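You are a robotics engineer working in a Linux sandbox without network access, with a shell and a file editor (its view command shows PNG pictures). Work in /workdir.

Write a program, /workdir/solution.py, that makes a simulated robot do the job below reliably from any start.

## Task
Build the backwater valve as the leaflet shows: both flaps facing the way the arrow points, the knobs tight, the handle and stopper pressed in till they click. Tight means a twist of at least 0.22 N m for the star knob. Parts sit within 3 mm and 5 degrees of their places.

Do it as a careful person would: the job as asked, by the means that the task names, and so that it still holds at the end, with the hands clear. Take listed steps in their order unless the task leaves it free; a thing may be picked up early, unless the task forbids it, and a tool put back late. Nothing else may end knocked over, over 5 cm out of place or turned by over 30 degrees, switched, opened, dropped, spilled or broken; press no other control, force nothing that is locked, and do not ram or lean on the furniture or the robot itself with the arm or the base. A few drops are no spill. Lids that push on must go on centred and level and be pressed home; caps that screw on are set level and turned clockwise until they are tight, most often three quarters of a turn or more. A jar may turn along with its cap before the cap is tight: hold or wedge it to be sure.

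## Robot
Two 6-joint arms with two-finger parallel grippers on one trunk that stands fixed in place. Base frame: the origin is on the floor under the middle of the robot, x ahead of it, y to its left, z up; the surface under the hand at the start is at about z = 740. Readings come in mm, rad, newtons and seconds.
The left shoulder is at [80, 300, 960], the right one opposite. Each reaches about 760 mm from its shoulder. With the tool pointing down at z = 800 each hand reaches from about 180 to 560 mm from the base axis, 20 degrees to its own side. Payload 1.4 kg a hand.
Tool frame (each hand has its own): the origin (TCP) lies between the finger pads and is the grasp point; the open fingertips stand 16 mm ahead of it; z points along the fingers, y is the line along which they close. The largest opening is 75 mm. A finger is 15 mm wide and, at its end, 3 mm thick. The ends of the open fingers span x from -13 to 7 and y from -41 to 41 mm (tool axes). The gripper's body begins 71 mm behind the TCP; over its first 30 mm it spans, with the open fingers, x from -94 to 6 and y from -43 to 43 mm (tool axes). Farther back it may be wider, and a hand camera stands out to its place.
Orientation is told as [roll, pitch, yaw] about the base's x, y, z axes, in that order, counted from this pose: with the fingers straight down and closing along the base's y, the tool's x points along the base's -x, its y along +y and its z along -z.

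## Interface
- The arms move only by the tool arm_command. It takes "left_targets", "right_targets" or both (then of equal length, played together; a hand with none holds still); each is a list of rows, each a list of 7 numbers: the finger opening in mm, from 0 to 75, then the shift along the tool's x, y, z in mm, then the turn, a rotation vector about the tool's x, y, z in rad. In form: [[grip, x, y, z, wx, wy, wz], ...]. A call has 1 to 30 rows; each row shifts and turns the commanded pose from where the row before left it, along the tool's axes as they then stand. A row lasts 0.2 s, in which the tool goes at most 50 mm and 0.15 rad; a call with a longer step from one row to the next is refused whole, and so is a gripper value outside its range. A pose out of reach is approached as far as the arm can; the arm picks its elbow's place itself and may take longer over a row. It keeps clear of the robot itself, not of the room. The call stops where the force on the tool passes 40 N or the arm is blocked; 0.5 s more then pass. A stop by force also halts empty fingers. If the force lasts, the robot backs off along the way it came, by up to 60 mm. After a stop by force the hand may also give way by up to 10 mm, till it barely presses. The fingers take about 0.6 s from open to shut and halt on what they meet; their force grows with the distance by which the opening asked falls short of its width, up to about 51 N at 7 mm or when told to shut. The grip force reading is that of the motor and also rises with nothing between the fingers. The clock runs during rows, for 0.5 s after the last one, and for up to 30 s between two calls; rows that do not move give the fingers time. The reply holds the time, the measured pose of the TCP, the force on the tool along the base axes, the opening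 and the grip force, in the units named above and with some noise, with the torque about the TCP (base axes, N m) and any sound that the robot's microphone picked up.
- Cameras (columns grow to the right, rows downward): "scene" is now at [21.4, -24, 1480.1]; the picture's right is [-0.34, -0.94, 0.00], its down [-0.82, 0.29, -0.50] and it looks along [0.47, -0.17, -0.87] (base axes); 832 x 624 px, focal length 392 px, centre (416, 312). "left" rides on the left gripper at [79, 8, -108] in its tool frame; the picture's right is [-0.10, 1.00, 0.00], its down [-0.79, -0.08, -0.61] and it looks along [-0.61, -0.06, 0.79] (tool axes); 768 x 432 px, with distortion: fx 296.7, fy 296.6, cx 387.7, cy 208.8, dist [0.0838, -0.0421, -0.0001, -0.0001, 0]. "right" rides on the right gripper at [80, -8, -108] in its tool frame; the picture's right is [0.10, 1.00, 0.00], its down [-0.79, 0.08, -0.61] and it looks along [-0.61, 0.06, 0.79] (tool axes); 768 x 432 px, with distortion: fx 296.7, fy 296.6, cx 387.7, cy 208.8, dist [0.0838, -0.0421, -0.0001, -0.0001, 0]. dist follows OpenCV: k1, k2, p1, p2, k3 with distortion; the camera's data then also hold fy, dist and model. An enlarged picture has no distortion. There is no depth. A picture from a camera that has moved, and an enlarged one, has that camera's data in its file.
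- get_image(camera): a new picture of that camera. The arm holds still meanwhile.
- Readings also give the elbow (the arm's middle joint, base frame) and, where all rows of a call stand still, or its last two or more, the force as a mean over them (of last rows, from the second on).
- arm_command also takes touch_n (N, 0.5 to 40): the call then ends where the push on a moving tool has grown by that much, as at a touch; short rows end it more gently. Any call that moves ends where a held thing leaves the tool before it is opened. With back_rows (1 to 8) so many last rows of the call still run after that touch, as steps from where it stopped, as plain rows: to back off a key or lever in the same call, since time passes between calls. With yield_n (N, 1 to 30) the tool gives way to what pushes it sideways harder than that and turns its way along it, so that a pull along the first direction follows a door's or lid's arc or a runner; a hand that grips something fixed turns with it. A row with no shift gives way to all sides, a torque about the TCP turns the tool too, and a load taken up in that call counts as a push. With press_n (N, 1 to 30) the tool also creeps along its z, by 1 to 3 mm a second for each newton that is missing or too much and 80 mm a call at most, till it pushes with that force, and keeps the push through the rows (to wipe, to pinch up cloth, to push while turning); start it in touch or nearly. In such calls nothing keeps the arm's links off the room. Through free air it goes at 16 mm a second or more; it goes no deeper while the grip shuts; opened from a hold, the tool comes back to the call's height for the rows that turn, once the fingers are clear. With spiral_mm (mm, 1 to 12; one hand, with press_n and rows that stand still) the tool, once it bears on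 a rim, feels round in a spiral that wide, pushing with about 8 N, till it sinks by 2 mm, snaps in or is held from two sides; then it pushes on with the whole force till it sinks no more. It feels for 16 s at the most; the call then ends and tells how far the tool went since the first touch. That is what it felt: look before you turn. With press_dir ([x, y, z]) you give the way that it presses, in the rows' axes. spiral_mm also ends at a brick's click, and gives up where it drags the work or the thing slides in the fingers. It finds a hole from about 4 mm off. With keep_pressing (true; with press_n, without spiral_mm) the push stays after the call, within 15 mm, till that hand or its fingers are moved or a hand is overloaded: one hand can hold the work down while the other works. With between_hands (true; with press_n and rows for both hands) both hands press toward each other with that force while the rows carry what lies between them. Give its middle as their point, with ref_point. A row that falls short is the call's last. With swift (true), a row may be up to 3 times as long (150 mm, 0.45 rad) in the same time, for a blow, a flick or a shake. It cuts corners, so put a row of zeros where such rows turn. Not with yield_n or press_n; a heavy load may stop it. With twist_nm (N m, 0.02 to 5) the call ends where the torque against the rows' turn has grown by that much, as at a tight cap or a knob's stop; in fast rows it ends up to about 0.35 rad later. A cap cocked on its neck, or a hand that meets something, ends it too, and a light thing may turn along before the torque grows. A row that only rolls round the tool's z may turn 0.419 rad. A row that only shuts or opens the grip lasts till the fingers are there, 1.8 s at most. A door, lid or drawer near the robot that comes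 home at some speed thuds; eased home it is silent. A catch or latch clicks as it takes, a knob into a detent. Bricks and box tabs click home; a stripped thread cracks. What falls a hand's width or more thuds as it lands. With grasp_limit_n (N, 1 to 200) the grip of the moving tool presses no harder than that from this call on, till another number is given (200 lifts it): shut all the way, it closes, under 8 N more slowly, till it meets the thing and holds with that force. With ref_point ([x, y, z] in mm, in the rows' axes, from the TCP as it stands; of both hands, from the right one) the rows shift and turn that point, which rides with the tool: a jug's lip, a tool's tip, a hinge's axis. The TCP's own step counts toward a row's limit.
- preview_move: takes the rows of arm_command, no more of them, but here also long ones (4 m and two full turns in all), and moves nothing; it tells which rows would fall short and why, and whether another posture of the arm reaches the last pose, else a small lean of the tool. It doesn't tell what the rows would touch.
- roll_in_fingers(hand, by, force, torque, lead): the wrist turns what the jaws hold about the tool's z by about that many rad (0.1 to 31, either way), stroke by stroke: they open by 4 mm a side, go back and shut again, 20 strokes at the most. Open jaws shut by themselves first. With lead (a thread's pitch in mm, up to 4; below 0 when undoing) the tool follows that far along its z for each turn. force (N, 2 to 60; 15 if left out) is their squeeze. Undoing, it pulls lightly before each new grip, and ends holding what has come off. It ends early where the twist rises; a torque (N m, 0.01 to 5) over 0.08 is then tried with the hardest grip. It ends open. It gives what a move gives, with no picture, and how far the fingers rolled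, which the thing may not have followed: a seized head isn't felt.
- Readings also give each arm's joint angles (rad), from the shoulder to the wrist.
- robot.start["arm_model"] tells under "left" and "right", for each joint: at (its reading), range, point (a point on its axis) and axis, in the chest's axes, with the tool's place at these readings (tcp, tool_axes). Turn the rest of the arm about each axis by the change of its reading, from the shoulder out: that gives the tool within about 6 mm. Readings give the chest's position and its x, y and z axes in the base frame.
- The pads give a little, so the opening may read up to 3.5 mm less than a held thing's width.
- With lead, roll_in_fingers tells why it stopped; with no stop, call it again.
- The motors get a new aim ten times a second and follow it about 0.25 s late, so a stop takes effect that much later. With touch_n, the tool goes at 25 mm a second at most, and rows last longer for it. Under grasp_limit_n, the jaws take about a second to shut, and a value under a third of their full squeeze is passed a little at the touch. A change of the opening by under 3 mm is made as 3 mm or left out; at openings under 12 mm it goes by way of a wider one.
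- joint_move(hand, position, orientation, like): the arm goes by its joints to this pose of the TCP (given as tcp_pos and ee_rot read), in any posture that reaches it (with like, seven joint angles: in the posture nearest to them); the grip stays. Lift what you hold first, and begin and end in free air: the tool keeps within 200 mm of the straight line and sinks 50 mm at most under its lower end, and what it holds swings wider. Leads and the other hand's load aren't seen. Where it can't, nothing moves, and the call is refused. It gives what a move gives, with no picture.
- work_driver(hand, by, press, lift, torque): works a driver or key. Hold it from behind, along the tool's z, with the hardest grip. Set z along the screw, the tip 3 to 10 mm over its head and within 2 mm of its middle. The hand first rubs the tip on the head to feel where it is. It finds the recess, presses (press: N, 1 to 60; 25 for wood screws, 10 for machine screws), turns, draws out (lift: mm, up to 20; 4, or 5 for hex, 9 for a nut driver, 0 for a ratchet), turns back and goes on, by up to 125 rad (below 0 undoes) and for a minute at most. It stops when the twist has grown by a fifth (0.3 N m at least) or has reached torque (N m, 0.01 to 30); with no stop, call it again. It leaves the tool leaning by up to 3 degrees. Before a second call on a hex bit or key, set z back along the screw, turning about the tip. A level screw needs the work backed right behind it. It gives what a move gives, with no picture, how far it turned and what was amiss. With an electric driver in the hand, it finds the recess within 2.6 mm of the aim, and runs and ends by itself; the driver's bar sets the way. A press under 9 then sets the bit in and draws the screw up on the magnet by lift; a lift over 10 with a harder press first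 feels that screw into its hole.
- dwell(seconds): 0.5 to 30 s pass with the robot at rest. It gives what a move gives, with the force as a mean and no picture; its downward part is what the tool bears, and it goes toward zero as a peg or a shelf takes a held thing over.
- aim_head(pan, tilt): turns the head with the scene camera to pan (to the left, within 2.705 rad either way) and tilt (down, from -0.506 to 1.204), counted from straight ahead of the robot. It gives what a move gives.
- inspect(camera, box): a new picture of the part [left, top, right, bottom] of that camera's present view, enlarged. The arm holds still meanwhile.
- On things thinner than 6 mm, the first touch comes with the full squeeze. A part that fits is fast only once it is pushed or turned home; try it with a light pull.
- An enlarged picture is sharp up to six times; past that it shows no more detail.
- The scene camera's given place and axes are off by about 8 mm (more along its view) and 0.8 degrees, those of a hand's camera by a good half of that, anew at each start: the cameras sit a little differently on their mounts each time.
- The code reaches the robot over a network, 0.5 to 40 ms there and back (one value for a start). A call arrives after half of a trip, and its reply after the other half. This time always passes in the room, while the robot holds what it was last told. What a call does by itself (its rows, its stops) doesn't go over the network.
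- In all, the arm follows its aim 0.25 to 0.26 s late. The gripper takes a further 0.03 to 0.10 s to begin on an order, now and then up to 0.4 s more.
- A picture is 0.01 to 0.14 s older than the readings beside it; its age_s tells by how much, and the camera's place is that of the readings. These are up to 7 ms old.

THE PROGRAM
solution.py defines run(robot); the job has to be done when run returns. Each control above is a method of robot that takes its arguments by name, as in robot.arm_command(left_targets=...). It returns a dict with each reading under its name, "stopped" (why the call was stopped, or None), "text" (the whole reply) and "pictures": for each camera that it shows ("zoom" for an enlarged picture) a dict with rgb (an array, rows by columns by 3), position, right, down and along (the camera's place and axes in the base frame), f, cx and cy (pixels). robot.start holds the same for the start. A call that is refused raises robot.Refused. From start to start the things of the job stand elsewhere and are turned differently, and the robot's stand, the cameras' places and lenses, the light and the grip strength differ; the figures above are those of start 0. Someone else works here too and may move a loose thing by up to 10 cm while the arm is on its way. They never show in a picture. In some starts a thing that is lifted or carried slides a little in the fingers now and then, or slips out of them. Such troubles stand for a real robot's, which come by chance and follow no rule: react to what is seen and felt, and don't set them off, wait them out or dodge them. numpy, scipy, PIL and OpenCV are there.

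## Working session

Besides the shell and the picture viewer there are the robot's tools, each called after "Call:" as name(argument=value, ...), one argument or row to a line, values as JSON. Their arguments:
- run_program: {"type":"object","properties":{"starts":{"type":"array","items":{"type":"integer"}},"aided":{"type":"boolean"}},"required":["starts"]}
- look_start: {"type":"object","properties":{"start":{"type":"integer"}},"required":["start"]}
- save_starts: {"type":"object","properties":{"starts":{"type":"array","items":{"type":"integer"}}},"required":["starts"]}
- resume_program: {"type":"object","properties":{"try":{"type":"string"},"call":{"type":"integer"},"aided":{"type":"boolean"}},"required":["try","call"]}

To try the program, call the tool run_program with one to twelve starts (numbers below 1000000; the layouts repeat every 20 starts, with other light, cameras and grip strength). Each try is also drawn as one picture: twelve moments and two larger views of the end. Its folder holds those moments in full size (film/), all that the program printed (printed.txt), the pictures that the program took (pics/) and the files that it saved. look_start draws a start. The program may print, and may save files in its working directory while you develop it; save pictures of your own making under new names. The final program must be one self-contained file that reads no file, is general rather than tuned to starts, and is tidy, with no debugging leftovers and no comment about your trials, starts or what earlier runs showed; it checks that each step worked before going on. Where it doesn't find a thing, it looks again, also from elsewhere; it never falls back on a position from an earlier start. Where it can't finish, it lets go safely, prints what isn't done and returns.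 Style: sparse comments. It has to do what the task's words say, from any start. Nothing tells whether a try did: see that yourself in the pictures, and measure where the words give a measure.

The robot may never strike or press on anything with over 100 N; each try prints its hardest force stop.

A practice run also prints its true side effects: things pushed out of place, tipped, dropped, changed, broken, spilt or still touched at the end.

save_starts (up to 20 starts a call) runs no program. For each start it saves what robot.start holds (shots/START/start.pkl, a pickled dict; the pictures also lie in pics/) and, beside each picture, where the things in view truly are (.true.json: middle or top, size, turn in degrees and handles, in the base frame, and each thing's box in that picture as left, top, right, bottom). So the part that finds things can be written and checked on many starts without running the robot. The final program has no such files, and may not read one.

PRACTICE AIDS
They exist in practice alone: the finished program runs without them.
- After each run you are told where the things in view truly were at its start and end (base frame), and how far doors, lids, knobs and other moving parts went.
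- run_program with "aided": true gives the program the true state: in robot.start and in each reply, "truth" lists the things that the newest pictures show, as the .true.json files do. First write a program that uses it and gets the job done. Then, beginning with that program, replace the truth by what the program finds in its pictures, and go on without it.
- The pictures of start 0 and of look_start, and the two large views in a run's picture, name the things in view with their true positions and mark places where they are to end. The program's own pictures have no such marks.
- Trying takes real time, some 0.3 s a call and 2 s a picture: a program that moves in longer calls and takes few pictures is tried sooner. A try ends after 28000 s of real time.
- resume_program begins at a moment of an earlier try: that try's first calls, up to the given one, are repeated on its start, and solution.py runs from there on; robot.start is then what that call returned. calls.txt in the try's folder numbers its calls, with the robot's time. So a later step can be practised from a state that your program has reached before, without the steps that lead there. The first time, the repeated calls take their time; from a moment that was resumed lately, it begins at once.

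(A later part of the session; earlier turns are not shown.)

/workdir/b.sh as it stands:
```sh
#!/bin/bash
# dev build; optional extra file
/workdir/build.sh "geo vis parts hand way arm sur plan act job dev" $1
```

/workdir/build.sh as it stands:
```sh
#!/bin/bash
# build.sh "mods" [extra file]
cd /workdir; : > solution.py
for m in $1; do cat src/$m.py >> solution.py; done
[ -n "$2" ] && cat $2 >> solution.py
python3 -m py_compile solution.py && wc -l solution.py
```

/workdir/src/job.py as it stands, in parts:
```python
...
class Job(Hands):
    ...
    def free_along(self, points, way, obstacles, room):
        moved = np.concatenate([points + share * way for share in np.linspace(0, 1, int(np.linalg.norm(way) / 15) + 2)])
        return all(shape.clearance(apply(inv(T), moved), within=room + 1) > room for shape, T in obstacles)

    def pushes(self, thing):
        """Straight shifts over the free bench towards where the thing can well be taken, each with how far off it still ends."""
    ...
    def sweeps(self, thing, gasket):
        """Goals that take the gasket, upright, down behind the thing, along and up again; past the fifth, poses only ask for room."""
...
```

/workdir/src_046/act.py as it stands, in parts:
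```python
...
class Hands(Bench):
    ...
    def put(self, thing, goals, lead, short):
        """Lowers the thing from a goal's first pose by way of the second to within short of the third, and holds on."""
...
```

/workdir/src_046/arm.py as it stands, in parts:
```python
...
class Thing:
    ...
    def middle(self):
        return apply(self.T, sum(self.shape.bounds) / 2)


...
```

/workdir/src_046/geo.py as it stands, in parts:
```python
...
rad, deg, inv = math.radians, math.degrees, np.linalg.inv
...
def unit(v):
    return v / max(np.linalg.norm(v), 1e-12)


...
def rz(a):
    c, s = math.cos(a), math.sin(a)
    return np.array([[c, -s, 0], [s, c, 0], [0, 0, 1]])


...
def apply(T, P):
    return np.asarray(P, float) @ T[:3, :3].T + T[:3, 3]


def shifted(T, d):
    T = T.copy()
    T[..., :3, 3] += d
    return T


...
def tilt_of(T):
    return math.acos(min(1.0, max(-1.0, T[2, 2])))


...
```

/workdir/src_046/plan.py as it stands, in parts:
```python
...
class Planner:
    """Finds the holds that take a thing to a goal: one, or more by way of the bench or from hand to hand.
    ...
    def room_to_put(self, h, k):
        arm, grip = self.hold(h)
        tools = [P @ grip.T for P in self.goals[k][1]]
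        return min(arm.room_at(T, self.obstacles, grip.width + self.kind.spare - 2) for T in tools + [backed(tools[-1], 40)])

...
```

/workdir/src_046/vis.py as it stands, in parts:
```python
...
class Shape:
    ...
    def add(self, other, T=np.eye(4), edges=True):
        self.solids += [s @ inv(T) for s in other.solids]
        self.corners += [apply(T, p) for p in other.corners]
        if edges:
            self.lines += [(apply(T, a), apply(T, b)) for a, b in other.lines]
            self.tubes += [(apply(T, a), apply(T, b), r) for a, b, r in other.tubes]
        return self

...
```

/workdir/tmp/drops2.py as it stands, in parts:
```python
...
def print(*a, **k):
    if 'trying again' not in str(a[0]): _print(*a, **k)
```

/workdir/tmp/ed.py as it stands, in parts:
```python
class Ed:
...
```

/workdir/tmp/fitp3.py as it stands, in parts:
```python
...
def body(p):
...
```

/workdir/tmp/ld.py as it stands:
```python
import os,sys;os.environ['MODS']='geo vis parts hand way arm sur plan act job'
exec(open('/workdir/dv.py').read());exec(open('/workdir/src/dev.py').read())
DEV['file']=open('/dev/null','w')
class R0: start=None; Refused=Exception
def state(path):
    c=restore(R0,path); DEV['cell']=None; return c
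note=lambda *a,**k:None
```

View /workdir/runs/047_start88/film.png

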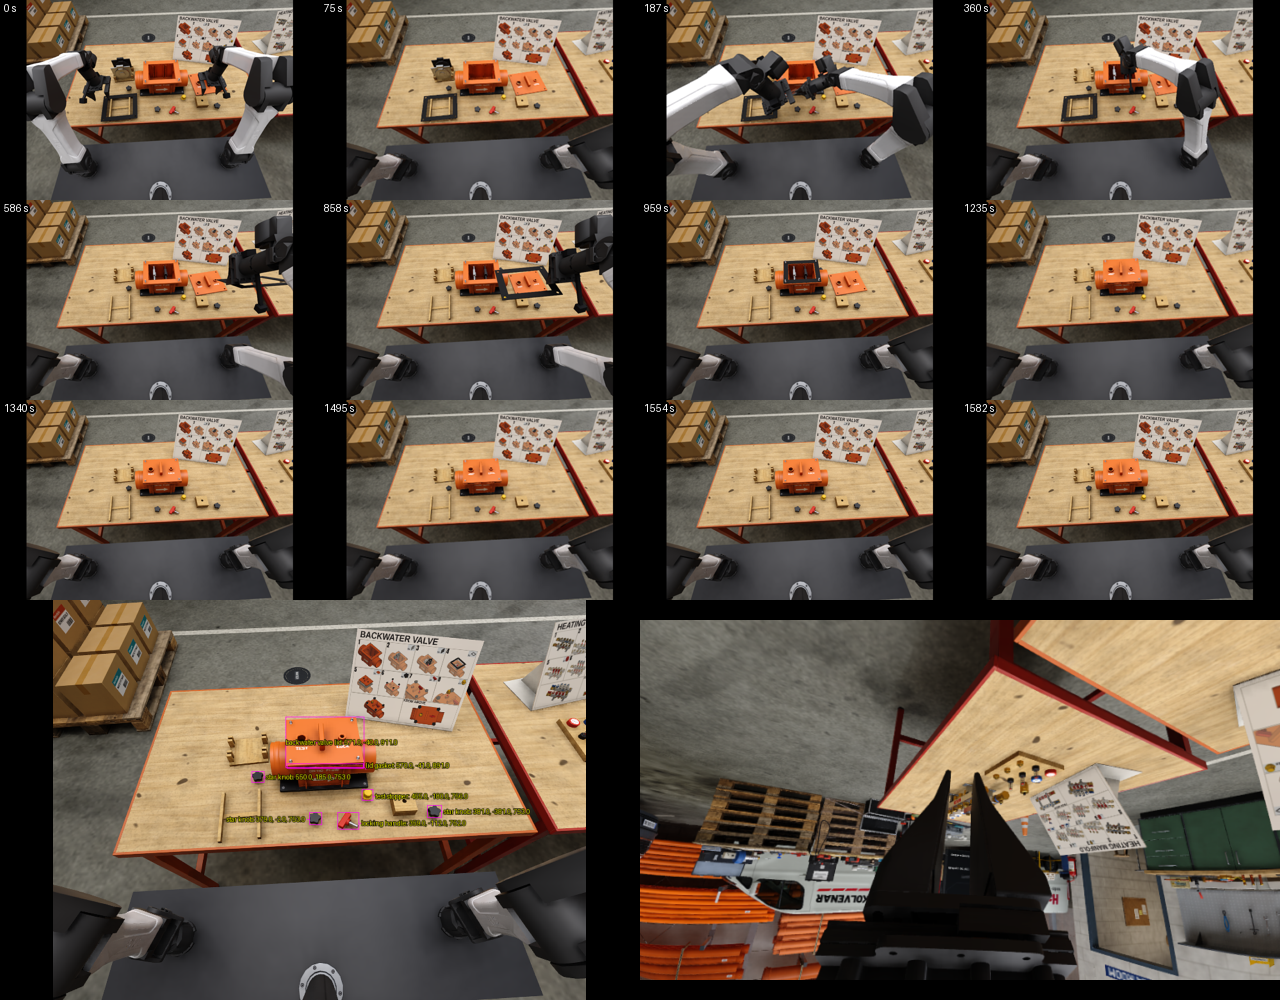

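```bash
cd /workdir; cat > tmp/q5.py <<'EOF'
exec(open('/workdir/tmp/ld.py').read())
job=state(sys.argv[1])
for t in job.things.values(): t.missed=[]
for a in job.arms: a.askew=False
k=job.things['knob 1']; g=job.things['gasket']; B=job.body.T
if len(sys.argv)>2: k.T=shifted(k.T,apply(B,(float(sys.argv[2]),float(sys.argv[3]),-150))-k.T[:3,3])
def end_of(p):
    way=(p[2]-p[1])[:3,3]; nrm=unit(p[1][:3,2]*(1,1,0)); nrm*=np.sign(nrm@way)
    low=apply(p[2],(-110,0,1.5)); adv=(low-k.middle())@nrm+18
    sl=math.atan2(np.cross(nrm,way)[2],nrm@way); d=rz(np.clip(sl,-rad(3),rad(3)))@nrm
    return apply(inv(B),k.middle()+d*adv/(d@nrm))[:2].round(0), round(deg(math.atan2(*(B[:3,:3].T@nrm)[1::-1])))
def show(c,p):
    a,b=inv(B)@p[1],inv(B)@p[2]; d=(b-a)[:2,3]
    return f"{c:.2f} from {a[:2,3].round(0)} by {d.round(0)} way {deg(math.atan2(d[1],d[0])):.0f} tilt {deg(tilt_of(a)):.0f} end {end_of(p)}"
t=time.time()
ps=job.pushes(k); print(len(ps),'pushes',round(time.time()-t),flush=True)
for off,p in ps[:200:4]: print(round(off), apply(inv(B),k.middle()+p)[:2].round(0), end=' | ')
job.pushes=lambda thing: ps
goals=list(job.sweeps(k,g)); print(len(goals),'goals',round(time.time()-t),flush=True)
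pl=Planner(job,g,goals)
best=pl.put.min(1)
ok=np.nonzero(np.isfinite(best))[0]; print(len(ok),'reachable',round(time.time()-t),flush=True)
seen=set()
for i in ok[np.argsort(best[ok])]:
    e=end_of(goals[i][1]); key=(int(e[0][0]//15),int(e[0][1]//12))
    if key in seen: continue
    seen.add(key); h=int(np.argmin(pl.put[i]))
    print(i,'%.1f'%best[i],show(*goals[i]),'n holds',np.isfinite(pl.put[i]).sum(), 'room %.1f'%pl.room_to_put(h,i))
EOF
timeout 570 python3 -u tmp/q5.py runs/047_start88/state_173.pkl
```

```text
75 pushes 8
23 [244. 136.] | 27 [200. 144.] | 35 [164. 124.] | 43 [172. 175.] | 55 [141. 154.] | 70 [126. 157.] | 84 [111. 160.] | 96 [ 93. 149.] | 105 [170. 201.] | 111 [ 75. 145.] | 115 [ 82. 165.] | 123 [ 82. 175.] | 128 [ 65. 160.] | 134 [ 82. 185.] | 144 [ 48. 160.] | 145 [ 42. 152.] | 151 [ 52. 175.] | 156 [ 28. 145.] | 160 [ 23. 130.] | 7192 goals 84
3632 reachable 127
17 8.5 8.51 from [-50. 207.] by [130. -20.] way -9 tilt 70 end (array([120., 138.]), -24) n holds 12 room -64.5
13 9.0 8.83 from [-41. 222.] by [146. -36.] way -14 tilt 70 end (array([125., 113.]), -34) n holds 10 room -67.8
33 10.0 9.87 from [-44. 217.] by [131. -32.] way -14 tilt 70 end (array([113., 121.]), -34) n holds 15 room -61.4
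59 10.3 10.26 from [-20. 192.] by [127.  -2.] way -1 tilt 90 end (array([127., 177.]), 4) n holds 12 room 0.5
53 10.3 10.24 from [-47. 214.] by [110. -27.] way -14 tilt 70 end (array([106., 143.]), -24) n holds 9 room -64.2
57 10.4 10.18 from [-44. 224.] by [105. -38.] way -20 tilt 70 end (array([107., 144.]), -20) n holds 3 room -58.7
113 11.3 11.23 from [-48. 212.] by [115. -28.] way -14 tilt 70 end (array([100., 129.]), -34) n holds 23 room -58.3
217 12.0 12.00 from [-56. 190.] by [112.   2.] way 1 tilt 70 end (array([112., 174.]), -4) n holds 12 room -68.4
321 12.1 12.06 from [-46. 216.] by [ 92. -31.] way -19 tilt 70 end (array([ 92., 148.]), -24) n holds 9 room -62.2
401 12.5 12.47 from [-52. 204.] by [ 96. -15.] way -9 tilt 70 end (array([ 96., 161.]), -14) n holds 9 room -66.1
375 12.5 12.51 from [ -1. 215.] by [ 90. -40.] way -24 tilt 90 end (array([ 87., 136.]), -34) n holds 43 room -6.6
171 12.5 12.26 from [-17. 221.] by [101. -56.] way -29 tilt 80 end (array([ 90., 116.]), -44) n holds 25 room -44.3
541 13.5 13.48 from [ 11. 222.] by [ 82. -55.] way -34 tilt 90 end (array([ 79., 126.]), -44) n holds 48 room -6.4
565 13.7 13.61 from [ -6. 195.] by [182. -19.] way -6 tilt 100 end (array([169., 204.]), 14) n holds 4 room -3.8
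589 13.7 13.67 from [ -6. 195.] by [166. -17.] way -6 tilt 100 end (array([155., 201.]), 14) n holds 4 room -3.8
717 13.8 13.77 from [-56. 190.] by [97.  2.] way 1 tilt 70 end (array([ 97., 174.]), -4) n holds 12 room -68.1
613 13.8 13.82 from [-24. 190.] by [140.  23.] way 9 tilt 90 end (array([140., 198.]), 14) n holds 4 room -2.4
855 14.0 14.00 from [  0. 216.] by [ 72. -40.] way -29 tilt 90 end (array([ 74., 144.]), -34) n holds 41 room -6.4
861 14.0 14.03 from [  1. 222.] by [ 71. -41.] way -30 tilt 90 end (array([ 75., 145.]), -30) n holds 25 room -6.4
937 14.1 14.06 from [-48. 216.] by [ 77. -29.] way -21 tilt 70 end (array([ 79., 156.]), -16) n holds 5 room -58.8
1023 14.4 14.34 from [ -3. 189.] by [125.  22.] way 10 tilt 100 end (array([126., 193.]), 10) n holds 4 room -10.2
1417 14.7 14.70 from [  8. 220.] by [ 64. -52.] way -39 tilt 90 end (array([ 68., 136.]), -44) n holds 55 room -6.4
1157 14.7 14.55 from [-18. 220.] by [ 78. -63.] way -39 tilt 80 end (array([ 70., 117.]), -54) n holds 24 room 7.4
1499 15.1 15.05 from [ -3. 189.] by [110.  20.] way 10 tilt 100 end (array([111., 191.]), 10) n holds 6 room -10.2
1506 15.1 15.07 from [ 17. 194.] by [111.  18.] way 9 tilt 70 end (array([111., 192.]), 14) n holds 4 room -1.5
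1653 15.5 15.46 from [ 11. 218.] by [ 54. -62.] way -49 tilt 90 end (array([ 60., 128.]), -54) n holds 74 room -6.3
1757 15.5 15.48 from [-56. 190.] by [82.  2.] way 1 tilt 70 end (array([ 82., 174.]), -4) n holds 12 room -68.4
1925 15.8 15.82 from [ -3. 189.] by [95. 17.] way 10 tilt 100 end (array([ 96., 188.]), 10) n holds 8 room -10.2
2369 16.0 16.01 from [-50. 207.] by [ 63. -23.] way -20 tilt 70 end (array([ 65., 160.]), -20) n holds 11 room -47.1
2225 16.0 16.03 from [ -0. 211.] by [ 52. -42.] way -39 tilt 90 end (array([ 56., 145.]), -44) n holds 67 room -6.5
2579 16.4 16.40 from [-36. 201.] by [ 66. -13.] way -11 tilt 80 end (array([ 67., 168.]), -6) n holds 13 room 5.4
2755 16.4 16.40 from [  2. 211.] by [ 43. -70.] way -59 tilt 90 end (array([ 52., 123.]), -64) n holds 102 room -2.7
2863 16.6 16.60 from [  0. 210.] by [ 43. -51.] way -50 tilt 90 end (array([ 51., 141.]), -50) n holds 80 room -6.3
2979 16.8 16.77 from [ -3. 189.] by [81. 14.] way 10 tilt 100 end (array([ 82., 185.]), 10) n holds 8 room -10.2
3381 17.5 17.46 from [  2. 211.] by [ 35. -57.] way -59 tilt 90 end (array([ 44., 136.]), -64) n holds 103 room -2.7
3515 17.7 17.62 from [  8. 214.] by [ 28. -77.] way -70 tilt 90 end (array([ 43., 119.]), -70) n holds 111 room -6.3
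3623 18.0 17.98 from [-10. 201.] by [ 46. -25.] way -29 tilt 90 end (array([ 48., 160.]), -34) n holds 64 room -6.6
3817 18.1 18.05 from [ -3. 189.] by [66. 12.] way 10 tilt 100 end (array([ 67., 183.]), 10) n holds 8 room -10.2
4433 18.2 18.18 from [ -4. 207.] by [ 34. -40.] way -50 tilt 90 end (array([ 42., 152.]), -50) n holds 90 room -28.4
4759 18.3 18.34 from [-53. 198.] by [52. -8.] way -9 tilt 70 end (array([ 52., 169.]), -14) n holds 14 room -52.9
5709 19.1 19.08 from [ 19. 197.] by [ 12. -66.] way -80 tilt 100 end (array([ 30., 131.]), -80) n holds 150 room -29.5
5897 19.5 19.48 from [ 19. 197.] by [  9. -51.] way -80 tilt 100 end (array([ 28., 145.]), -80) n holds 150 room -29.5
6089 19.6 19.58 from [ -3. 189.] by [51.  9.] way 10 tilt 100 end (array([ 52., 180.]), 10) n holds 8 room -10.2
6288 19.6 19.64 from [ 16. 187.] by [78. 27.] way 19 tilt 70 end (array([ 78., 197.]), 24) n holds 11 room -1.1
6681 20.0 20.00 from [ 22. 197.] by [  0. -67.] way -90 tilt 100 end (array([ 23., 130.]), -90) n holds 151 room -34.7
```

```bash
cd /workdir; python3 - <<'EOF'
exec(open('/workdir/tmp/ed.py').read()); e=Ed('job')
e("""        return sorted(found, key=lambda push: push[0])
""","""        return sorted((push for push in found if self.free_along(points + push[1], 0 * push[1], obstacles, 25)), key=lambda push: push[0])
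""")
e('''"""Straight shifts over the free bench towards where the thing can well be taken, each with how far off it still ends."""''',
  '''"""Straight shifts towards where the thing can well be taken, each with how far off it still ends, with room for a next one."""''')
EOF
cat tmp/ed.py; grep -n "room for a next" src/job.py; (timeout 900 python3 -u tmp/q4.py runs/047_start88/state_173.pkl > tmp/a.txt 2>&1 &) ; (timeout 900 python3 -u tmp/q4.py runs/047_start88/state_173.pkl 148 121 > tmp/b.txt 2>&1 &) ; sleep 300; cat tmp/a.txt; echo; cat tmp/b.txt
```

```text
class Ed:
    def __init__(s,name): s.p=f'/workdir/src/{name}.py';s.s=open(s.p).read()
    def __call__(s,a,b):
        assert s.s.count(a)==1,(s.p,s.s.count(a),a)
        s.s=s.s.replace(a,b);open(s.p,'w').write(s.s);return s
    def between(s,a,b,new):
        i=s.s.index(a);j=s.s.index(b,i+1);s.s=s.s[:i]+new+s.s[j:];open(s.p,'w').write(s.s);return s
109:        """Straight shifts towards where the thing can well be taken, each with how far off it still ends, with room for a next one."""
knob [  22.  174. -150.] within False False
1600 goals 8.506874026218895 18.029166484625964 52 s
14.6 ['take', 'pass', 'put'] 10.53 from [-36. 192.] by [119.  -8.] way -4 tilt 80 111 s
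   normal -24
knob [ 106.  142. -150.] within False False
648 goals 4.8011374171924786 10.514588471258802 36 s
7.3 ['take', 'put'] 6.34 from [ 85. 188.] by [78. 27.] way 19 tilt 70 39 s
   normal 24
knob [ 162.  163. -150.] within True True

knob [ 148.  121. -150.] within False False
84 goals 4.200216925722964 5.391063786223021 19 s
4.7 ['take', 'put'] 4.50 from [ 90. 174.] by [73. 12.] way 9 tilt 80 19 s
   normal 34
knob [ 186.  144. -150.] within True True
```

```bash
cd /workdir; (timeout 500 python3 -u tmp/q4.py runs/035_start78/state_181.pkl > tmp/a.txt 2>&1 &) ; timeout 500 python3 -u tmp/q4.py runs/034_start4/state_217.pkl > tmp/b.txt 2>&1; sleep 100; cat tmp/a.txt; echo; cat tmp/b.txt; ./b.sh; wc solution.py
```

```text
knob [ -21.  155. -150.] within False False
1600 goals 3.459913447655366 13.579410972627949 52 s
10.0 ['take', 'pass', 'put'] 5.45 from [-62. 192.] by [187.   3.] way 1 tilt 90 89 s
   normal 1
knob [ 144.  157. -150.] within False False

knob [ -53.  197. -150.] within True True
3096 solution.py
  3096  19727 158921 solution.py
```

```bash
cd /workdir; cat tmp/a.txt; ps aux | grep q4 | head -3; python3 -c "import ast;ast.parse(open('solution.py').read())"; grep -c "room for a next" solution.py; rm -rf src_048; cp -r src src_048
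```

```text
knob [ -21.  155. -150.] within False False
1600 goals 3.459913447655366 13.579410972627949 52 s
10.0 ['take', 'pass', 'put'] 5.45 from [-62. 192.] by [187.   3.] way 1 tilt 90 89 s
   normal 1
knob [ 144.  157. -150.] within False False
662 goals 3.270920865959816 5.931069475706917 45 s
4.0 ['take', 'put'] 3.47 from [137. 185.] by [68.  6.] way 5 tilt 70 48 s
   normal 15
knob [ 188.  167. -150.] within True True
1
```

Call:
run_program(
  starts=[108,98,104,94,95,96],
)

```text
start 108: the program ran to its end; ended at 2485 s after 1248 calls; force stops 0; side effects: none; picture: runs/048_start108/film.png
truly, at the start (base frame, mm): steel flap gate middle [643.0, 226.0, 815.0], turned -176.0 degrees; black flap gate middle [713.0, 231.0, 815.0], turned -176.0 degrees; lid gasket middle [411.0, 234.0, 757.0], turned -87.0 degrees; backwater valve lid middle [577.0, -368.0, 758.0], turned -83.0 degrees; star knob middle [550.0, 185.0, 753.0], turned -64.0 degrees; star knob middle [381.0, -381.0, 753.0], turned -15.0 degrees; star knob middle [379.0, -2.0, 753.0], turned 59.0 degrees; locking handle middle [359.0, -112.0, 752.0], turned 144.0 degrees; test stopper middle [455.0, -180.0, 756.0], turned 74.0 degrees; lever block middle [415.0, -290.0, 757.0], turned -90.0 degrees; gasket rest middle [411.0, 234.0, 748.0], turned -87.0 degrees; gate rack middle [683.0, 229.0, 762.0], turned 4.0 degrees
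truly, at the end (base frame, mm): lid gasket middle [569.0, -39.0, 891.0], turned 90.0 degrees; backwater valve lid middle [571.0, -41.0, 911.0], turned -90.0 degrees; star knob middle [648.0, -137.0, 914.0], turned -6.0 degrees; star knob middle [646.0, 57.0, 914.0], turned 170.0 degrees; star knob middle [492.0, 58.0, 914.0], turned 158.0 degrees; star knob middle [492.0, -137.0, 914.0], turned 160.0 degrees; locking handle middle [571.0, -99.0, 912.0], turned 91.0 degrees; test stopper middle [571.0, 23.0, 917.0], turned 95.0 degrees
the knob 1 is not where it should be; trying again
The valve is built.
calls 1248 pics 222 real 2904 rss 326

start 98: the program ran to its end; ended at 2485 s after 1289 calls; force stops 0; side effects: none; picture: runs/048_start98/film.png
truly, at the start (base frame, mm): steel flap gate middle [676.0, 229.0, 815.0], turned 167.0 degrees; black flap gate middle [744.0, 213.0, 815.0], turned 167.0 degrees; lid gasket middle [481.0, 235.0, 757.0], turned -72.0 degrees; backwater valve lid middle [561.0, -489.0, 758.0], turned 0.0 degrees; star knob middle [448.0, -192.0, 753.0], turned -115.0 degrees; star knob middle [520.0, -305.0, 753.0], turned -174.0 degrees; star knob middle [370.0, -437.0, 753.0], turned -135.0 degrees; locking handle middle [370.0, -65.0, 752.0], turned 121.0 degrees; test stopper middle [400.0, -510.0, 756.0], turned -165.0 degrees; lever block middle [415.0, -340.0, 757.0], turned -90.0 degrees; gasket rest middle [481.0, 235.0, 748.0], turned -72.0 degrees; gate rack middle [715.0, 220.0, 762.0], turned -13.0 degrees
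truly, at the end (base frame, mm): lid gasket middle [569.0, -89.0, 891.0], turned 90.0 degrees; backwater valve lid middle [571.0, -91.0, 911.0], turned -90.0 degrees; star knob middle [494.0, 6.0, 914.0], turned -45.0 degrees; star knob middle [648.0, 6.0, 914.0], turned -41.0 degrees; star knob middle [646.0, -187.0, 914.0], turned -160.0 degrees; star knob middle [494.0, -187.0, 914.0], turned 15.0 degrees; locking handle middle [571.0, -149.0, 912.0], turned 91.0 degrees; test stopper middle [571.0, -27.0, 917.0], turned -64.0 degrees
The valve is built.
calls 1289 pics 222 real 2820 rss 353

start 104: the program ran to its end; ended at 2333 s after 1203 calls; force stops 0; side effects: none; picture: runs/048_start104/film.png
truly, at the start (base frame, mm): steel flap gate middle [273.0, 640.0, 815.0], turned -157.0 degrees; black flap gate middle [338.0, 668.0, 815.0], turned -157.0 degrees; lid gasket middle [155.0, 467.0, 757.0], turned -27.0 degrees; backwater valve lid middle [672.0, 136.0, 758.0], turned 129.0 degrees; star knob middle [530.0, 551.0, 753.0], turned 12.0 degrees; star knob middle [441.0, 176.0, 753.0], turned 56.0 degrees; star knob middle [344.0, 135.0, 753.0], turned -94.0 degrees; star knob middle [264.0, 307.0, 753.0], turned 86.0 degrees; locking handle middle [459.0, 26.0, 752.0], turned -146.0 degrees; test stopper middle [621.0, -30.0, 756.0], turned 175.0 degrees; gate rack middle [310.0, 656.0, 762.0], turned 23.0 degrees; gasket rest middle [155.0, 467.0, 748.0], turned -27.0 degrees; lever block middle [499.0, 88.0, 757.0], turned -45.0 degrees
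truly, at the end (base frame, mm): steel flap gate middle [401.0, 406.0, 823.0], turned -45.0 degrees; lid gasket middle [432.0, 374.0, 891.0], turned 135.0 degrees; backwater valve lid middle [431.0, 375.0, 911.0], turned -45.0 degrees; star knob middle [417.0, 496.0, 914.0], turned -108.0 degrees; star knob middle [556.0, 361.0, 914.0], turned 35.0 degrees; star knob middle [446.0, 253.0, 914.0], turned 73.0 degrees; star knob middle [307.0, 389.0, 914.0], turned -179.0 degrees; locking handle middle [472.0, 333.0, 912.0], turned 134.0 degrees; test stopper middle [386.0, 420.0, 917.0], turned -137.0 degrees; gasket rest middle [155.0, 467.0, 748.0], turned -27.0 degrees; gate rack middle [310.0, 656.0, 762.0], turned 23.0 degrees
the handle slipped out of the fingers; trying again
the handle slipped out of the fingers; trying again
the handle is not where it should be; trying again
The valve is built.
calls 1203 pics 243 real 2511 rss 295

start 94: the program ran to its end; ended at 2065 s after 1055 calls; force stops 0; side effects: none; picture: runs/048_start94/film.png
truly, at the start (base frame, mm): steel flap gate middle [500.0, 593.0, 815.0], turned -167.0 degrees; black flap gate middle [569.0, 609.0, 815.0], turned -167.0 degrees; lid gasket middle [340.0, 597.0, 757.0], turned -92.0 degrees; backwater valve lid middle [484.0, -93.0, 758.0], turned -93.0 degrees; star knob middle [268.0, 375.0, 753.0], turned 85.0 degrees; star knob middle [332.0, 159.0, 753.0], turned -63.0 degrees; star knob middle [657.0, 266.0, 753.0], turned 53.0 degrees; star knob middle [289.0, 83.0, 753.0], turned 168.0 degrees; locking handle middle [298.0, -141.0, 752.0], turned -152.0 degrees; test stopper middle [230.0, -48.0, 756.0], turned 69.0 degrees; gasket rest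 middle [340.0, 597.0, 748.0], turned -92.0 degrees; lever block middle [315.0, 10.0, 757.0], turned -90.0 degrees; gate rack middle [539.0, 602.0, 762.0], turned 13.0 degrees; backwater valve leaflet middle [770.0, -83.0, 873.0], turned -108.0 degrees
truly, at the end (base frame, mm): lid gasket middle [470.0, 260.0, 891.0], turned -90.0 degrees; backwater valve lid middle [471.0, 261.0, 911.0], turned -90.0 degrees; star knob middle [392.0, 164.0, 914.0], turned 123.0 degrees; star knob middle [548.0, 162.0, 914.0], turned -60.0 degrees; star knob middle [546.0, 358.0, 914.0], turned 157.0 degrees; star knob middle [392.0, 356.0, 914.0], turned -114.0 degrees; locking handle middle [471.0, 203.0, 912.0], turned 91.0 degrees; test stopper middle [471.0, 325.0, 917.0], turned 104.0 degrees; gasket rest middle [340.0, 597.0, 748.0], turned -92.0 degrees
The valve is built.
calls 1055 pics 192 real 2178 rss 323

start 95: the program ran to its end; ended at 1996 s after 1025 calls; force stops 0; side effects: none; picture: runs/048_start95/film.png
truly, at the start (base frame, mm): steel flap gate middle [653.0, -296.0, 815.0], turned 144.0 degrees; black flap gate middle [709.0, -337.0, 815.0], turned 144.0 degrees; lid gasket middle [506.0, -167.0, 757.0], turned -166.0 degrees; backwater valve lid middle [133.0, -705.0, 758.0], turned -140.0 degrees; star knob middle [291.0, -312.0, 753.0], turned 1.0 degrees; star knob middle [233.0, -264.0, 753.0], turned 58.0 degrees; star knob middle [203.0, -335.0, 753.0], turned 76.0 degrees; locking handle middle [352.0, -625.0, 752.0], turned 61.0 degrees; test stopper middle [-28.0, -609.0, 756.0], turned -125.0 degrees; lever block middle [88.0, -499.0, 757.0], turned -135.0 degrees; backwater valve leaflet middle [381.0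, -843.0, 873.0], turned -143.0 degrees
truly, at the end (base frame, mm): steel flap gate middle [404.0, -402.0, 823.0], turned -135.0 degrees; black flap gate middle [355.0, -450.0, 823.0], turned -135.0 degrees; lid gasket middle [375.0, -431.0, 891.0], turned -135.0 degrees; backwater valve lid middle [376.0, -432.0, 911.0], turned -135.0 degrees; star knob middle [497.0, -418.0, 914.0], turned -138.0 degrees; star knob middle [362.0, -553.0, 914.0], turned 42.0 degrees; star knob middle [251.0, -444.0, 914.0], turned 114.0 degrees; star knob middle [388.0, -308.0, 914.0], turned 152.0 degrees; locking handle middle [335.0, -473.0, 912.0], turned 44.0 degrees; test stopper middle [421.0, -387.0, 917.0], turned 0.0 degrees
the handle is not where it should be; trying again
the handle is not where it should be; trying again
The valve is built.
calls 1025 pics 196 real 2133 rss 301

start 96: the program ran to its end; ended at 1988 s after 1053 calls; force stops 0; side effects: none; picture: runs/048_start96/film.png
truly, at the start (base frame, mm): steel flap gate middle [674.0, 309.0, 815.0], turned 160.0 degrees; black flap gate middle [740.0, 285.0, 815.0], turned 160.0 degrees; lid gasket middle [479.0, 338.0, 757.0], turned -68.0 degrees; backwater valve lid middle [574.0, -423.0, 758.0], turned 179.0 degrees; star knob middle [356.0, 9.0, 753.0], turned -99.0 degrees; star knob middle [436.0, 16.0, 753.0], turned 96.0 degrees; star knob middle [418.0, 111.0, 753.0], turned 52.0 degrees; star knob middle [339.0, -232.0, 753.0], turned 71.0 degrees; locking handle middle [418.0, -165.0, 752.0], turned 83.0 degrees; test stopper middle [495.0, -276.0, 756.0], turned -61.0 degrees; lever block middle [415.0, -240.0, 757.0], turned -90.0 degrees; gasket rest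 middle [479.0, 338.0, 748.0], turned -68.0 degrees; gate rack middle [712.0, 295.0, 762.0], turned -20.0 degrees
truly, at the end (base frame, mm): steel flap gate middle [570.0, 52.0, 823.0], turned -90.0 degrees; black flap gate middle [570.0, -17.0, 823.0], turned -90.0 degrees; lid gasket middle [569.0, 10.0, 891.0], turned -90.0 degrees; backwater valve lid middle [571.0, 11.0, 911.0], turned -90.0 degrees; star knob middle [494.0, 107.0, 914.0], turned 3.0 degrees; star knob middle [646.0, 107.0, 914.0], turned 178.0 degrees; star knob middle [646.0, -86.0, 914.0], turned 118.0 degrees; star knob middle [492.0, -88.0, 914.0], turned -153.0 degrees; locking handle middle [571.0, -47.0, 912.0], turned 91.0 degrees; test stopper middle [571.0, 75.0, 917.0], turned 12.0 degrees
The valve is built.
calls 1053 pics 192 real 2122 rss 312
```

View /workdir/runs/048_start108/film.png

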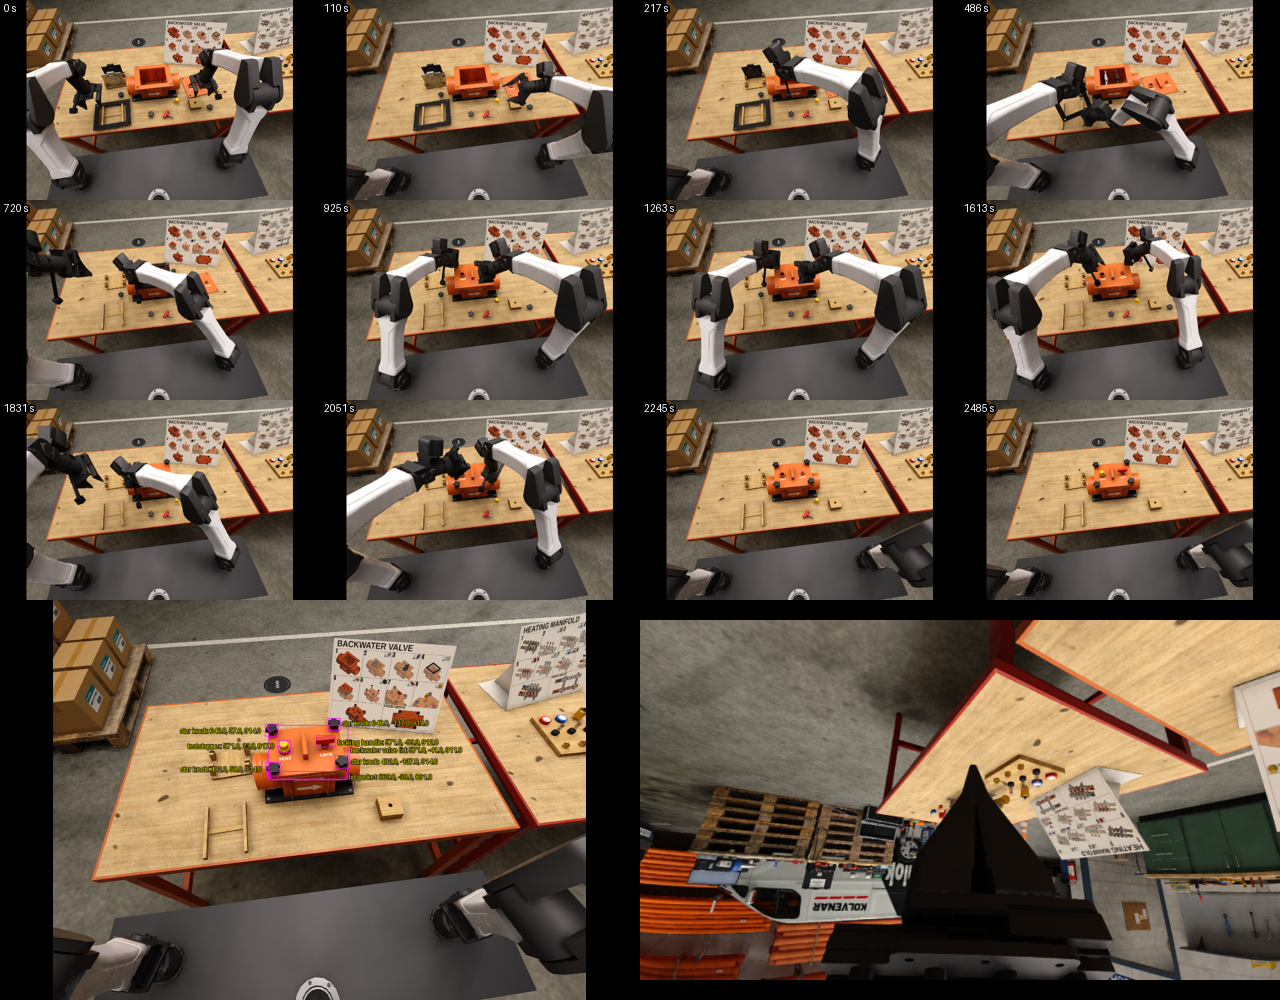

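```bash
cd /workdir; cat tmp/ev.sh; cat build.sh; cat b.sh; tmp/ev.sh 048_start108 | cut -c1-170 | head -70
```

```text
#!/bin/bash
# ev.sh run [from to] [extra pattern]
awk -v a=${2:-0} -v b=${3:-99999} '$1>=a && $1<=b' /workdir/runs/$1/log.txt | grep -E "PLAN|TROUBLE|STEP|STOPPED|TEXT${4:+|$4}" | grep -v "as much as was asked" | sed -E 's/ +/ /g; s/ Tq \[[^]]*\]//; s/stopped in row [0-9]+ \([a-z]+ hand\): //; s/; the commanded pose.*//; s/ -> None//; s/ cpu [0-9.]+//' | cut -c1-${W:-190}
#!/bin/bash
# build.sh "mods" [extra file]
cd /workdir; : > solution.py
for m in $1; do cat src/$m.py >> solution.py; done
[ -n "$2" ] && cat $2 >> solution.py
python3 -m py_compile solution.py && wc -l solution.py
#!/bin/bash
# dev build; optional extra file
/workdir/build.sh "geo vis parts hand way arm sur plan act job dev" $1
 65 138s === STEP steel gate
 66 138s PLAN steel gate 7.0: (take left w44([-7,0,125] 82)) (pass <-309.6,-88.8,107.5 y-78 t104> right w6([0,-41,97] 52)) put <-45.0,0.0,-100.5 y0 t0>
 78 158s PLAN steel gate 7.3: (pass <-309.6,-88.8,107.5 y-78 t104> right w6([0,-41,97] 60)) put <-45.0,0.0,-90.0 y0 t0>
 95 204s PLAN steel gate 1.4: put <-45.0,0.0,-100.5 y0 t0>
 127 261s === STEP black gate
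 128 261s PLAN black gate 6.8: (take left w44([-7,0,125] 90)) (pass <-309.6,-88.8,107.5 y-78 t104> right w6([0,-41,97] 68)) put <25.0,-0.0,-90.0 y0 t0>
 140 282s PLAN black gate 6.7: (pass <-309.6,-88.8,107.5 y-78 t104> right w6([0,-41,97] 68)) put <25.0,-0.0,-90.0 y0 t0>
 156 326s PLAN black gate 1.5: put <25.0,-0.0,-90.0 y0 t0>
 184 381s === STEP gasket
 185 381s PLAN gasket 14.3: (take left w28([-96,0,-4] 0)) (pass <-60.1,-223.2,6.9 y-47 t57> right w28([96,0,1] 68)) put <106.0,192.8,-34.0 y4 t90>
 195 425s PLAN gasket 14.8: (pass <-246.0,-132.3,-5.9 y-71 t52> right w28([96,40,1] 45)) put <82.5,182.3,-35.9 y156 t80>
 210 492s PLAN gasket 10.2: put <80.6,186.5,-41.1 y156 t70>
 237 604s PLAN gasket 5.1: put <128.5,184.3,-41.1 y146 t70>
 253 666s PLAN gasket 0.8: put <0.0,-0.0,9.5 y180 t0>
 284 735s === STEP lid
 285 735s PLAN lid 0.0: (take right w14([-3,11,18] 52)) put <0.0,-0.0,3.0 y0 t0>
 296 751s PLAN lid 0.0: put <0.0,-0.0,3.0 y0 t0>
 328 804s === STEP knob 1
 329 804s PLAN knob 1 3.3: (take right w37([0,2,12] 52)) (lay <-20.1,-119.3,-150.0 y-67 t0>) (take left w37([-2,0,12] 52)) put <-97.0,77.0,18.0 y-24 t0>
 340 824s PLAN knob 1 2.9: (lay <-128.9,-175.0,-150.0 y-23 t0>) (take left w37([-2,0,12] 52)) put <-97.0,77.0,18.0 y-24 t0>
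 348 848s PLAN knob 1 0.7: (take left w37([-2,0,12] 52)) put <-97.0,77.0,18.0 y-24 t0>
 355 865s TROUBLE in grab : the knob 1 is not where it should be
 355 865s TROUBLE in take : the knob 1 is not where it should be
 355 865s TROUBLE in put : the knob 1 is not where it should be
 357 873s PLAN knob 1 0.7: (take left w37([0,-2,12] 52)) put <-97.0,77.0,18.0 y-96 t0>
 368 890s PLAN knob 1 0.9: put <-97.0,77.0,18.0 y-132 t0>
 627 1283s STOPPED the torque grew by the amount asked
 630 1287s STOPPED the torque grew by the amount asked
 638 1305s === STEP knob 2
 639 1305s PLAN knob 2 2.5: (take left w37([5,0,10] 15)) (lay <-275.0,-215.4,-150.0 y12 t0>) (take right w37([0,2,12] 52)) put <97.0,77.0,18.0 y-24 t0>
 649 1323s PLAN knob 2 2.5: (lay <-143.0,-159.3,-150.0 y-15 t0>) (take right w37([1,1,12] 52)) put <97.0,77.0,18.0 y48 t0>
 656 1338s PLAN knob 2 0.4: (take right w37([1,1,12] 52)) put <97.0,77.0,18.0 y48 t0>
 668 1371s PLAN knob 2 0.2: put <97.0,77.0,18.0 y48 t0>
 802 1632s STOPPED the torque grew by the amount asked
 805 1635s STOPPED the torque grew by the amount asked
 812 1651s === STEP knob 3
 813 1651s PLAN knob 3 0.2: (take right w37([1,0,12] 45)) put <-97.0,-77.0,18.0 y72 t0>
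 823 1666s PLAN knob 3 0.2: put <-97.0,-77.0,18.0 y72 t0>
 957 1928s STOPPED the torque grew by the amount asked
 960 1932s STOPPED the torque grew by the amount asked
 967 1947s === STEP knob 4
 968 1947s PLAN knob 4 0.1: (take right w37([-2,-1,10] 23)) put <97.0,-77.0,18.0 y72 t0>
 979 1966s PLAN knob 4 0.1: put <97.0,-77.0,18.0 y72 t0>
1111 2225s STOPPED the torque grew by the amount asked
1114 2229s STOPPED the torque grew by the amount asked
1121 2244s === STEP handle
1122 2244s PLAN handle 3.4: (take right w56([0,-3,48] 105)) (lay <400.8,-225.8,-133.7 y-147 t98>) (take right w56([0,-3,47] 82)) put <58.6,0.7,-4.5 y180 t0>
1133 2273s PLAN handle 3.2: (lay <303.3,-233.4,-133.7 y143 t98>) (take right w56([0,-3,47] 82)) put <58.6,0.7,-4.5 y180 t0>
1141 2300s PLAN handle 0.6: (take right w56([0,-3,47] 82)) put <58.6,0.7,-4.5 y180 t0>
1152 2315s PLAN handle 0.5: put <58.6,0.7,-4.5 y180 t0>
1185 2379s TEXT heard: snap
1190 2388s === STEP stopper
1191 2388s PLAN stopper 0.0: (take left w26([0,0,24] 52)) put <-63.4,0.8,13.5 y-0 t0>
1202 2411s PLAN stopper 0.0: put <-63.4,0.8,13.5 y-0 t0>
1244 2476s TEXT heard: snap
```

```bash
cd /workdir; ./build.sh "geo vis parts hand way arm sur plan act job"; grep -nE "note\(|DEV|open\(|pickle|truth|print\(|time\.|import " solution.py; echo; python3 - <<'EOF'
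import ast,re,collections
s=open('/workdir/solution.py').read(); t=ast.parse(s)
words=collections.Counter(re.findall(r'[A-Za-z_]\w*',s))
for n in ast.walk(t):
    if isinstance(n,(ast.FunctionDef,ast.ClassDef)) and words[n.name]<2: print('unused def',n.name,n.lineno)
for n in t.body:
    if isinstance(n,ast.Assign):
        for x in ast.walk(n):
            if isinstance(x,ast.Name) and isinstance(x.ctx,ast.Store) and words[x.id]<2: print('unused const',x.id,n.lineno)
    if isinstance(n,(ast.Import,ast.ImportFrom)):
        for a in n.names:
            nm=(a.asname or a.name).split('.')[0]
            if words[nm]<2: print('unused import',nm)
# attributes stored and never loaded
st=collections.Counter(); ld=collections.Counter()
for n in ast.walk(t):
    if isinstance(n,ast.Attribute): (st if isinstance(n.ctx,ast.Store) else ld)[n.attr]+=1
print('stored only',[a for a in st if not ld[a]])
for f in ast.walk(t):
    if isinstance(f,ast.FunctionDef):
        S={x.id for x in ast.walk(f) if isinstance(x,ast.Name) and isinstance(x.ctx,ast.Store)}|{a.arg for a in f.args.args}
        L={x.id for x in ast.walk(f) if isinstance(x,ast.Name) and isinstance(x.ctx,ast.Load)}
        u=S-L-{'_','self'}
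        if u: print('unused local',f.name,u)
print('longest line',max(map(len,s.splitlines())), 'comment lines',sum('#' in l for l in s.splitlines()))
EOF
grep -n "#" solution.py | cut -c1-200
```

```text
2918 solution.py
1:import collections
2:import contextlib
3:import copy
4:import functools
5:import itertools
6:import math
8:import cv2
9:import numpy as np
10:from scipy import ndimage
11:from scipy.spatial import ConvexHull
12:from scipy.spatial.transform import Rotation
2684:                    print(f"{why}; trying again")
2882:                print(f"{why}; trying again")
2915:        print("The valve is built.")
2917:        print(f"Stopped: {why}. Not done: {', '.join(name for name, *_ in job.steps() if name not in job.done)}.")

unused def __call__ 916
unused const deg 18
stored only ['total', 'torque']
longest line 149 comment lines 42
14:# ---------------------------------------------------------------- geometry (mm, rad)
113:# ---------------------------------------------------------------- arm kinematics
198:# ---------------------------------------------------------------- shapes
340:# ---------------------------------------------------------------- pictures and edge fitting
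669:# ---------------------------------------------------------------- the parts
789:# A rest is a way of lying on the bench, with the turn after which it looks the same; marks tell like ends apart.
818:# ---------------------------------------------------------------- the hands
876:# ---------------------------------------------------------------- ways through the room
878:LEVERS = vec(600, 600, 450, 300, 230, 170)  # mm of way per rad of each joint
879:CARRY_ROOM, DROOP = 29.0, 16.0  # mm; the rim of a wide load hangs that much lower than the soft arm is told to hold it
880:EASY = vec(0.1, 0.1, 0.45, 0.12, 0.35, 0.12)  # how far a detour stays from the joints' ends
1013:# ---------------------------------------------------------------- arms and cameras
1018:# Expected sizes of an arm's errors: joint offsets, sag, play, and where it stands from the work.
1021:SHARPEST = 4.0  # pixels per mm worth having
1022:SPRINGS = vec(250, 250, 250, 15, 15, 15) * 1000  # N mm per rad
1025:ON_BENCH, FALLEN = (8, 8, 2.5, 0.01, 0.01, 0.1), (8, 8, 4, 0.05, 0.05, 0.1)  # how far a thing may be off its known pose
1127:    # ---- what the joints' errors do
1186:    # ---- room
1239:    # ---- moving
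1357:# ---------------------------------------------------------------- finding things
1624:    # ---- the first looks
1680:    # ---- getting the arms right
1745:# ---------------------------------------------------------------- grips and how to chain them
1750:MAKESHIFT, ANYHOW = 1.5, 4.0  # the costs of grips that are only good for picking up what has fallen
1751:ROOM, SCANT_ROOM = 2.0, -1.2  # the shapes are drawn generously, so a thing in a tight spot is still tried for
1915:        self.slack = 0.045 * (np.arange(len(self.G)) == len(self.G) - 1) * bool(self.holder)  # a hold that is had already is not given up lightly
1963:    # ---- checks, made only for the steps that a chain would use
2015:    # ---- search
2081:# ---------------------------------------------------------------- handling things
2086:RUB, DRAG = 2.5, 60.0  # N, mm
2133:    # ---- measuring
2240:    # ---- taking and laying
2436:    # ---- putting in
2516:# ---------------------------------------------------------------- the job
2521:SQUARE, TRUE = rad(4.4), rad(2.6)  # how far a part may be turned on its seat, and the handle before it is pressed
2524:# How a part may lie off its seat: along x, y and z (mm), and about them (rad).
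2527:SLIDES_AT, RUN_UP = rad(4), 40.0  # a pushed part goes nearly square to what pushes it, which is set down so far (mm) behind its middle
2610:    # ---- parts that no hand can get at
2688:    # ---- parts that are set in
2711:    # ---- knobs
2802:    # ---- parts that click in
2860:    # ---- the whole
```

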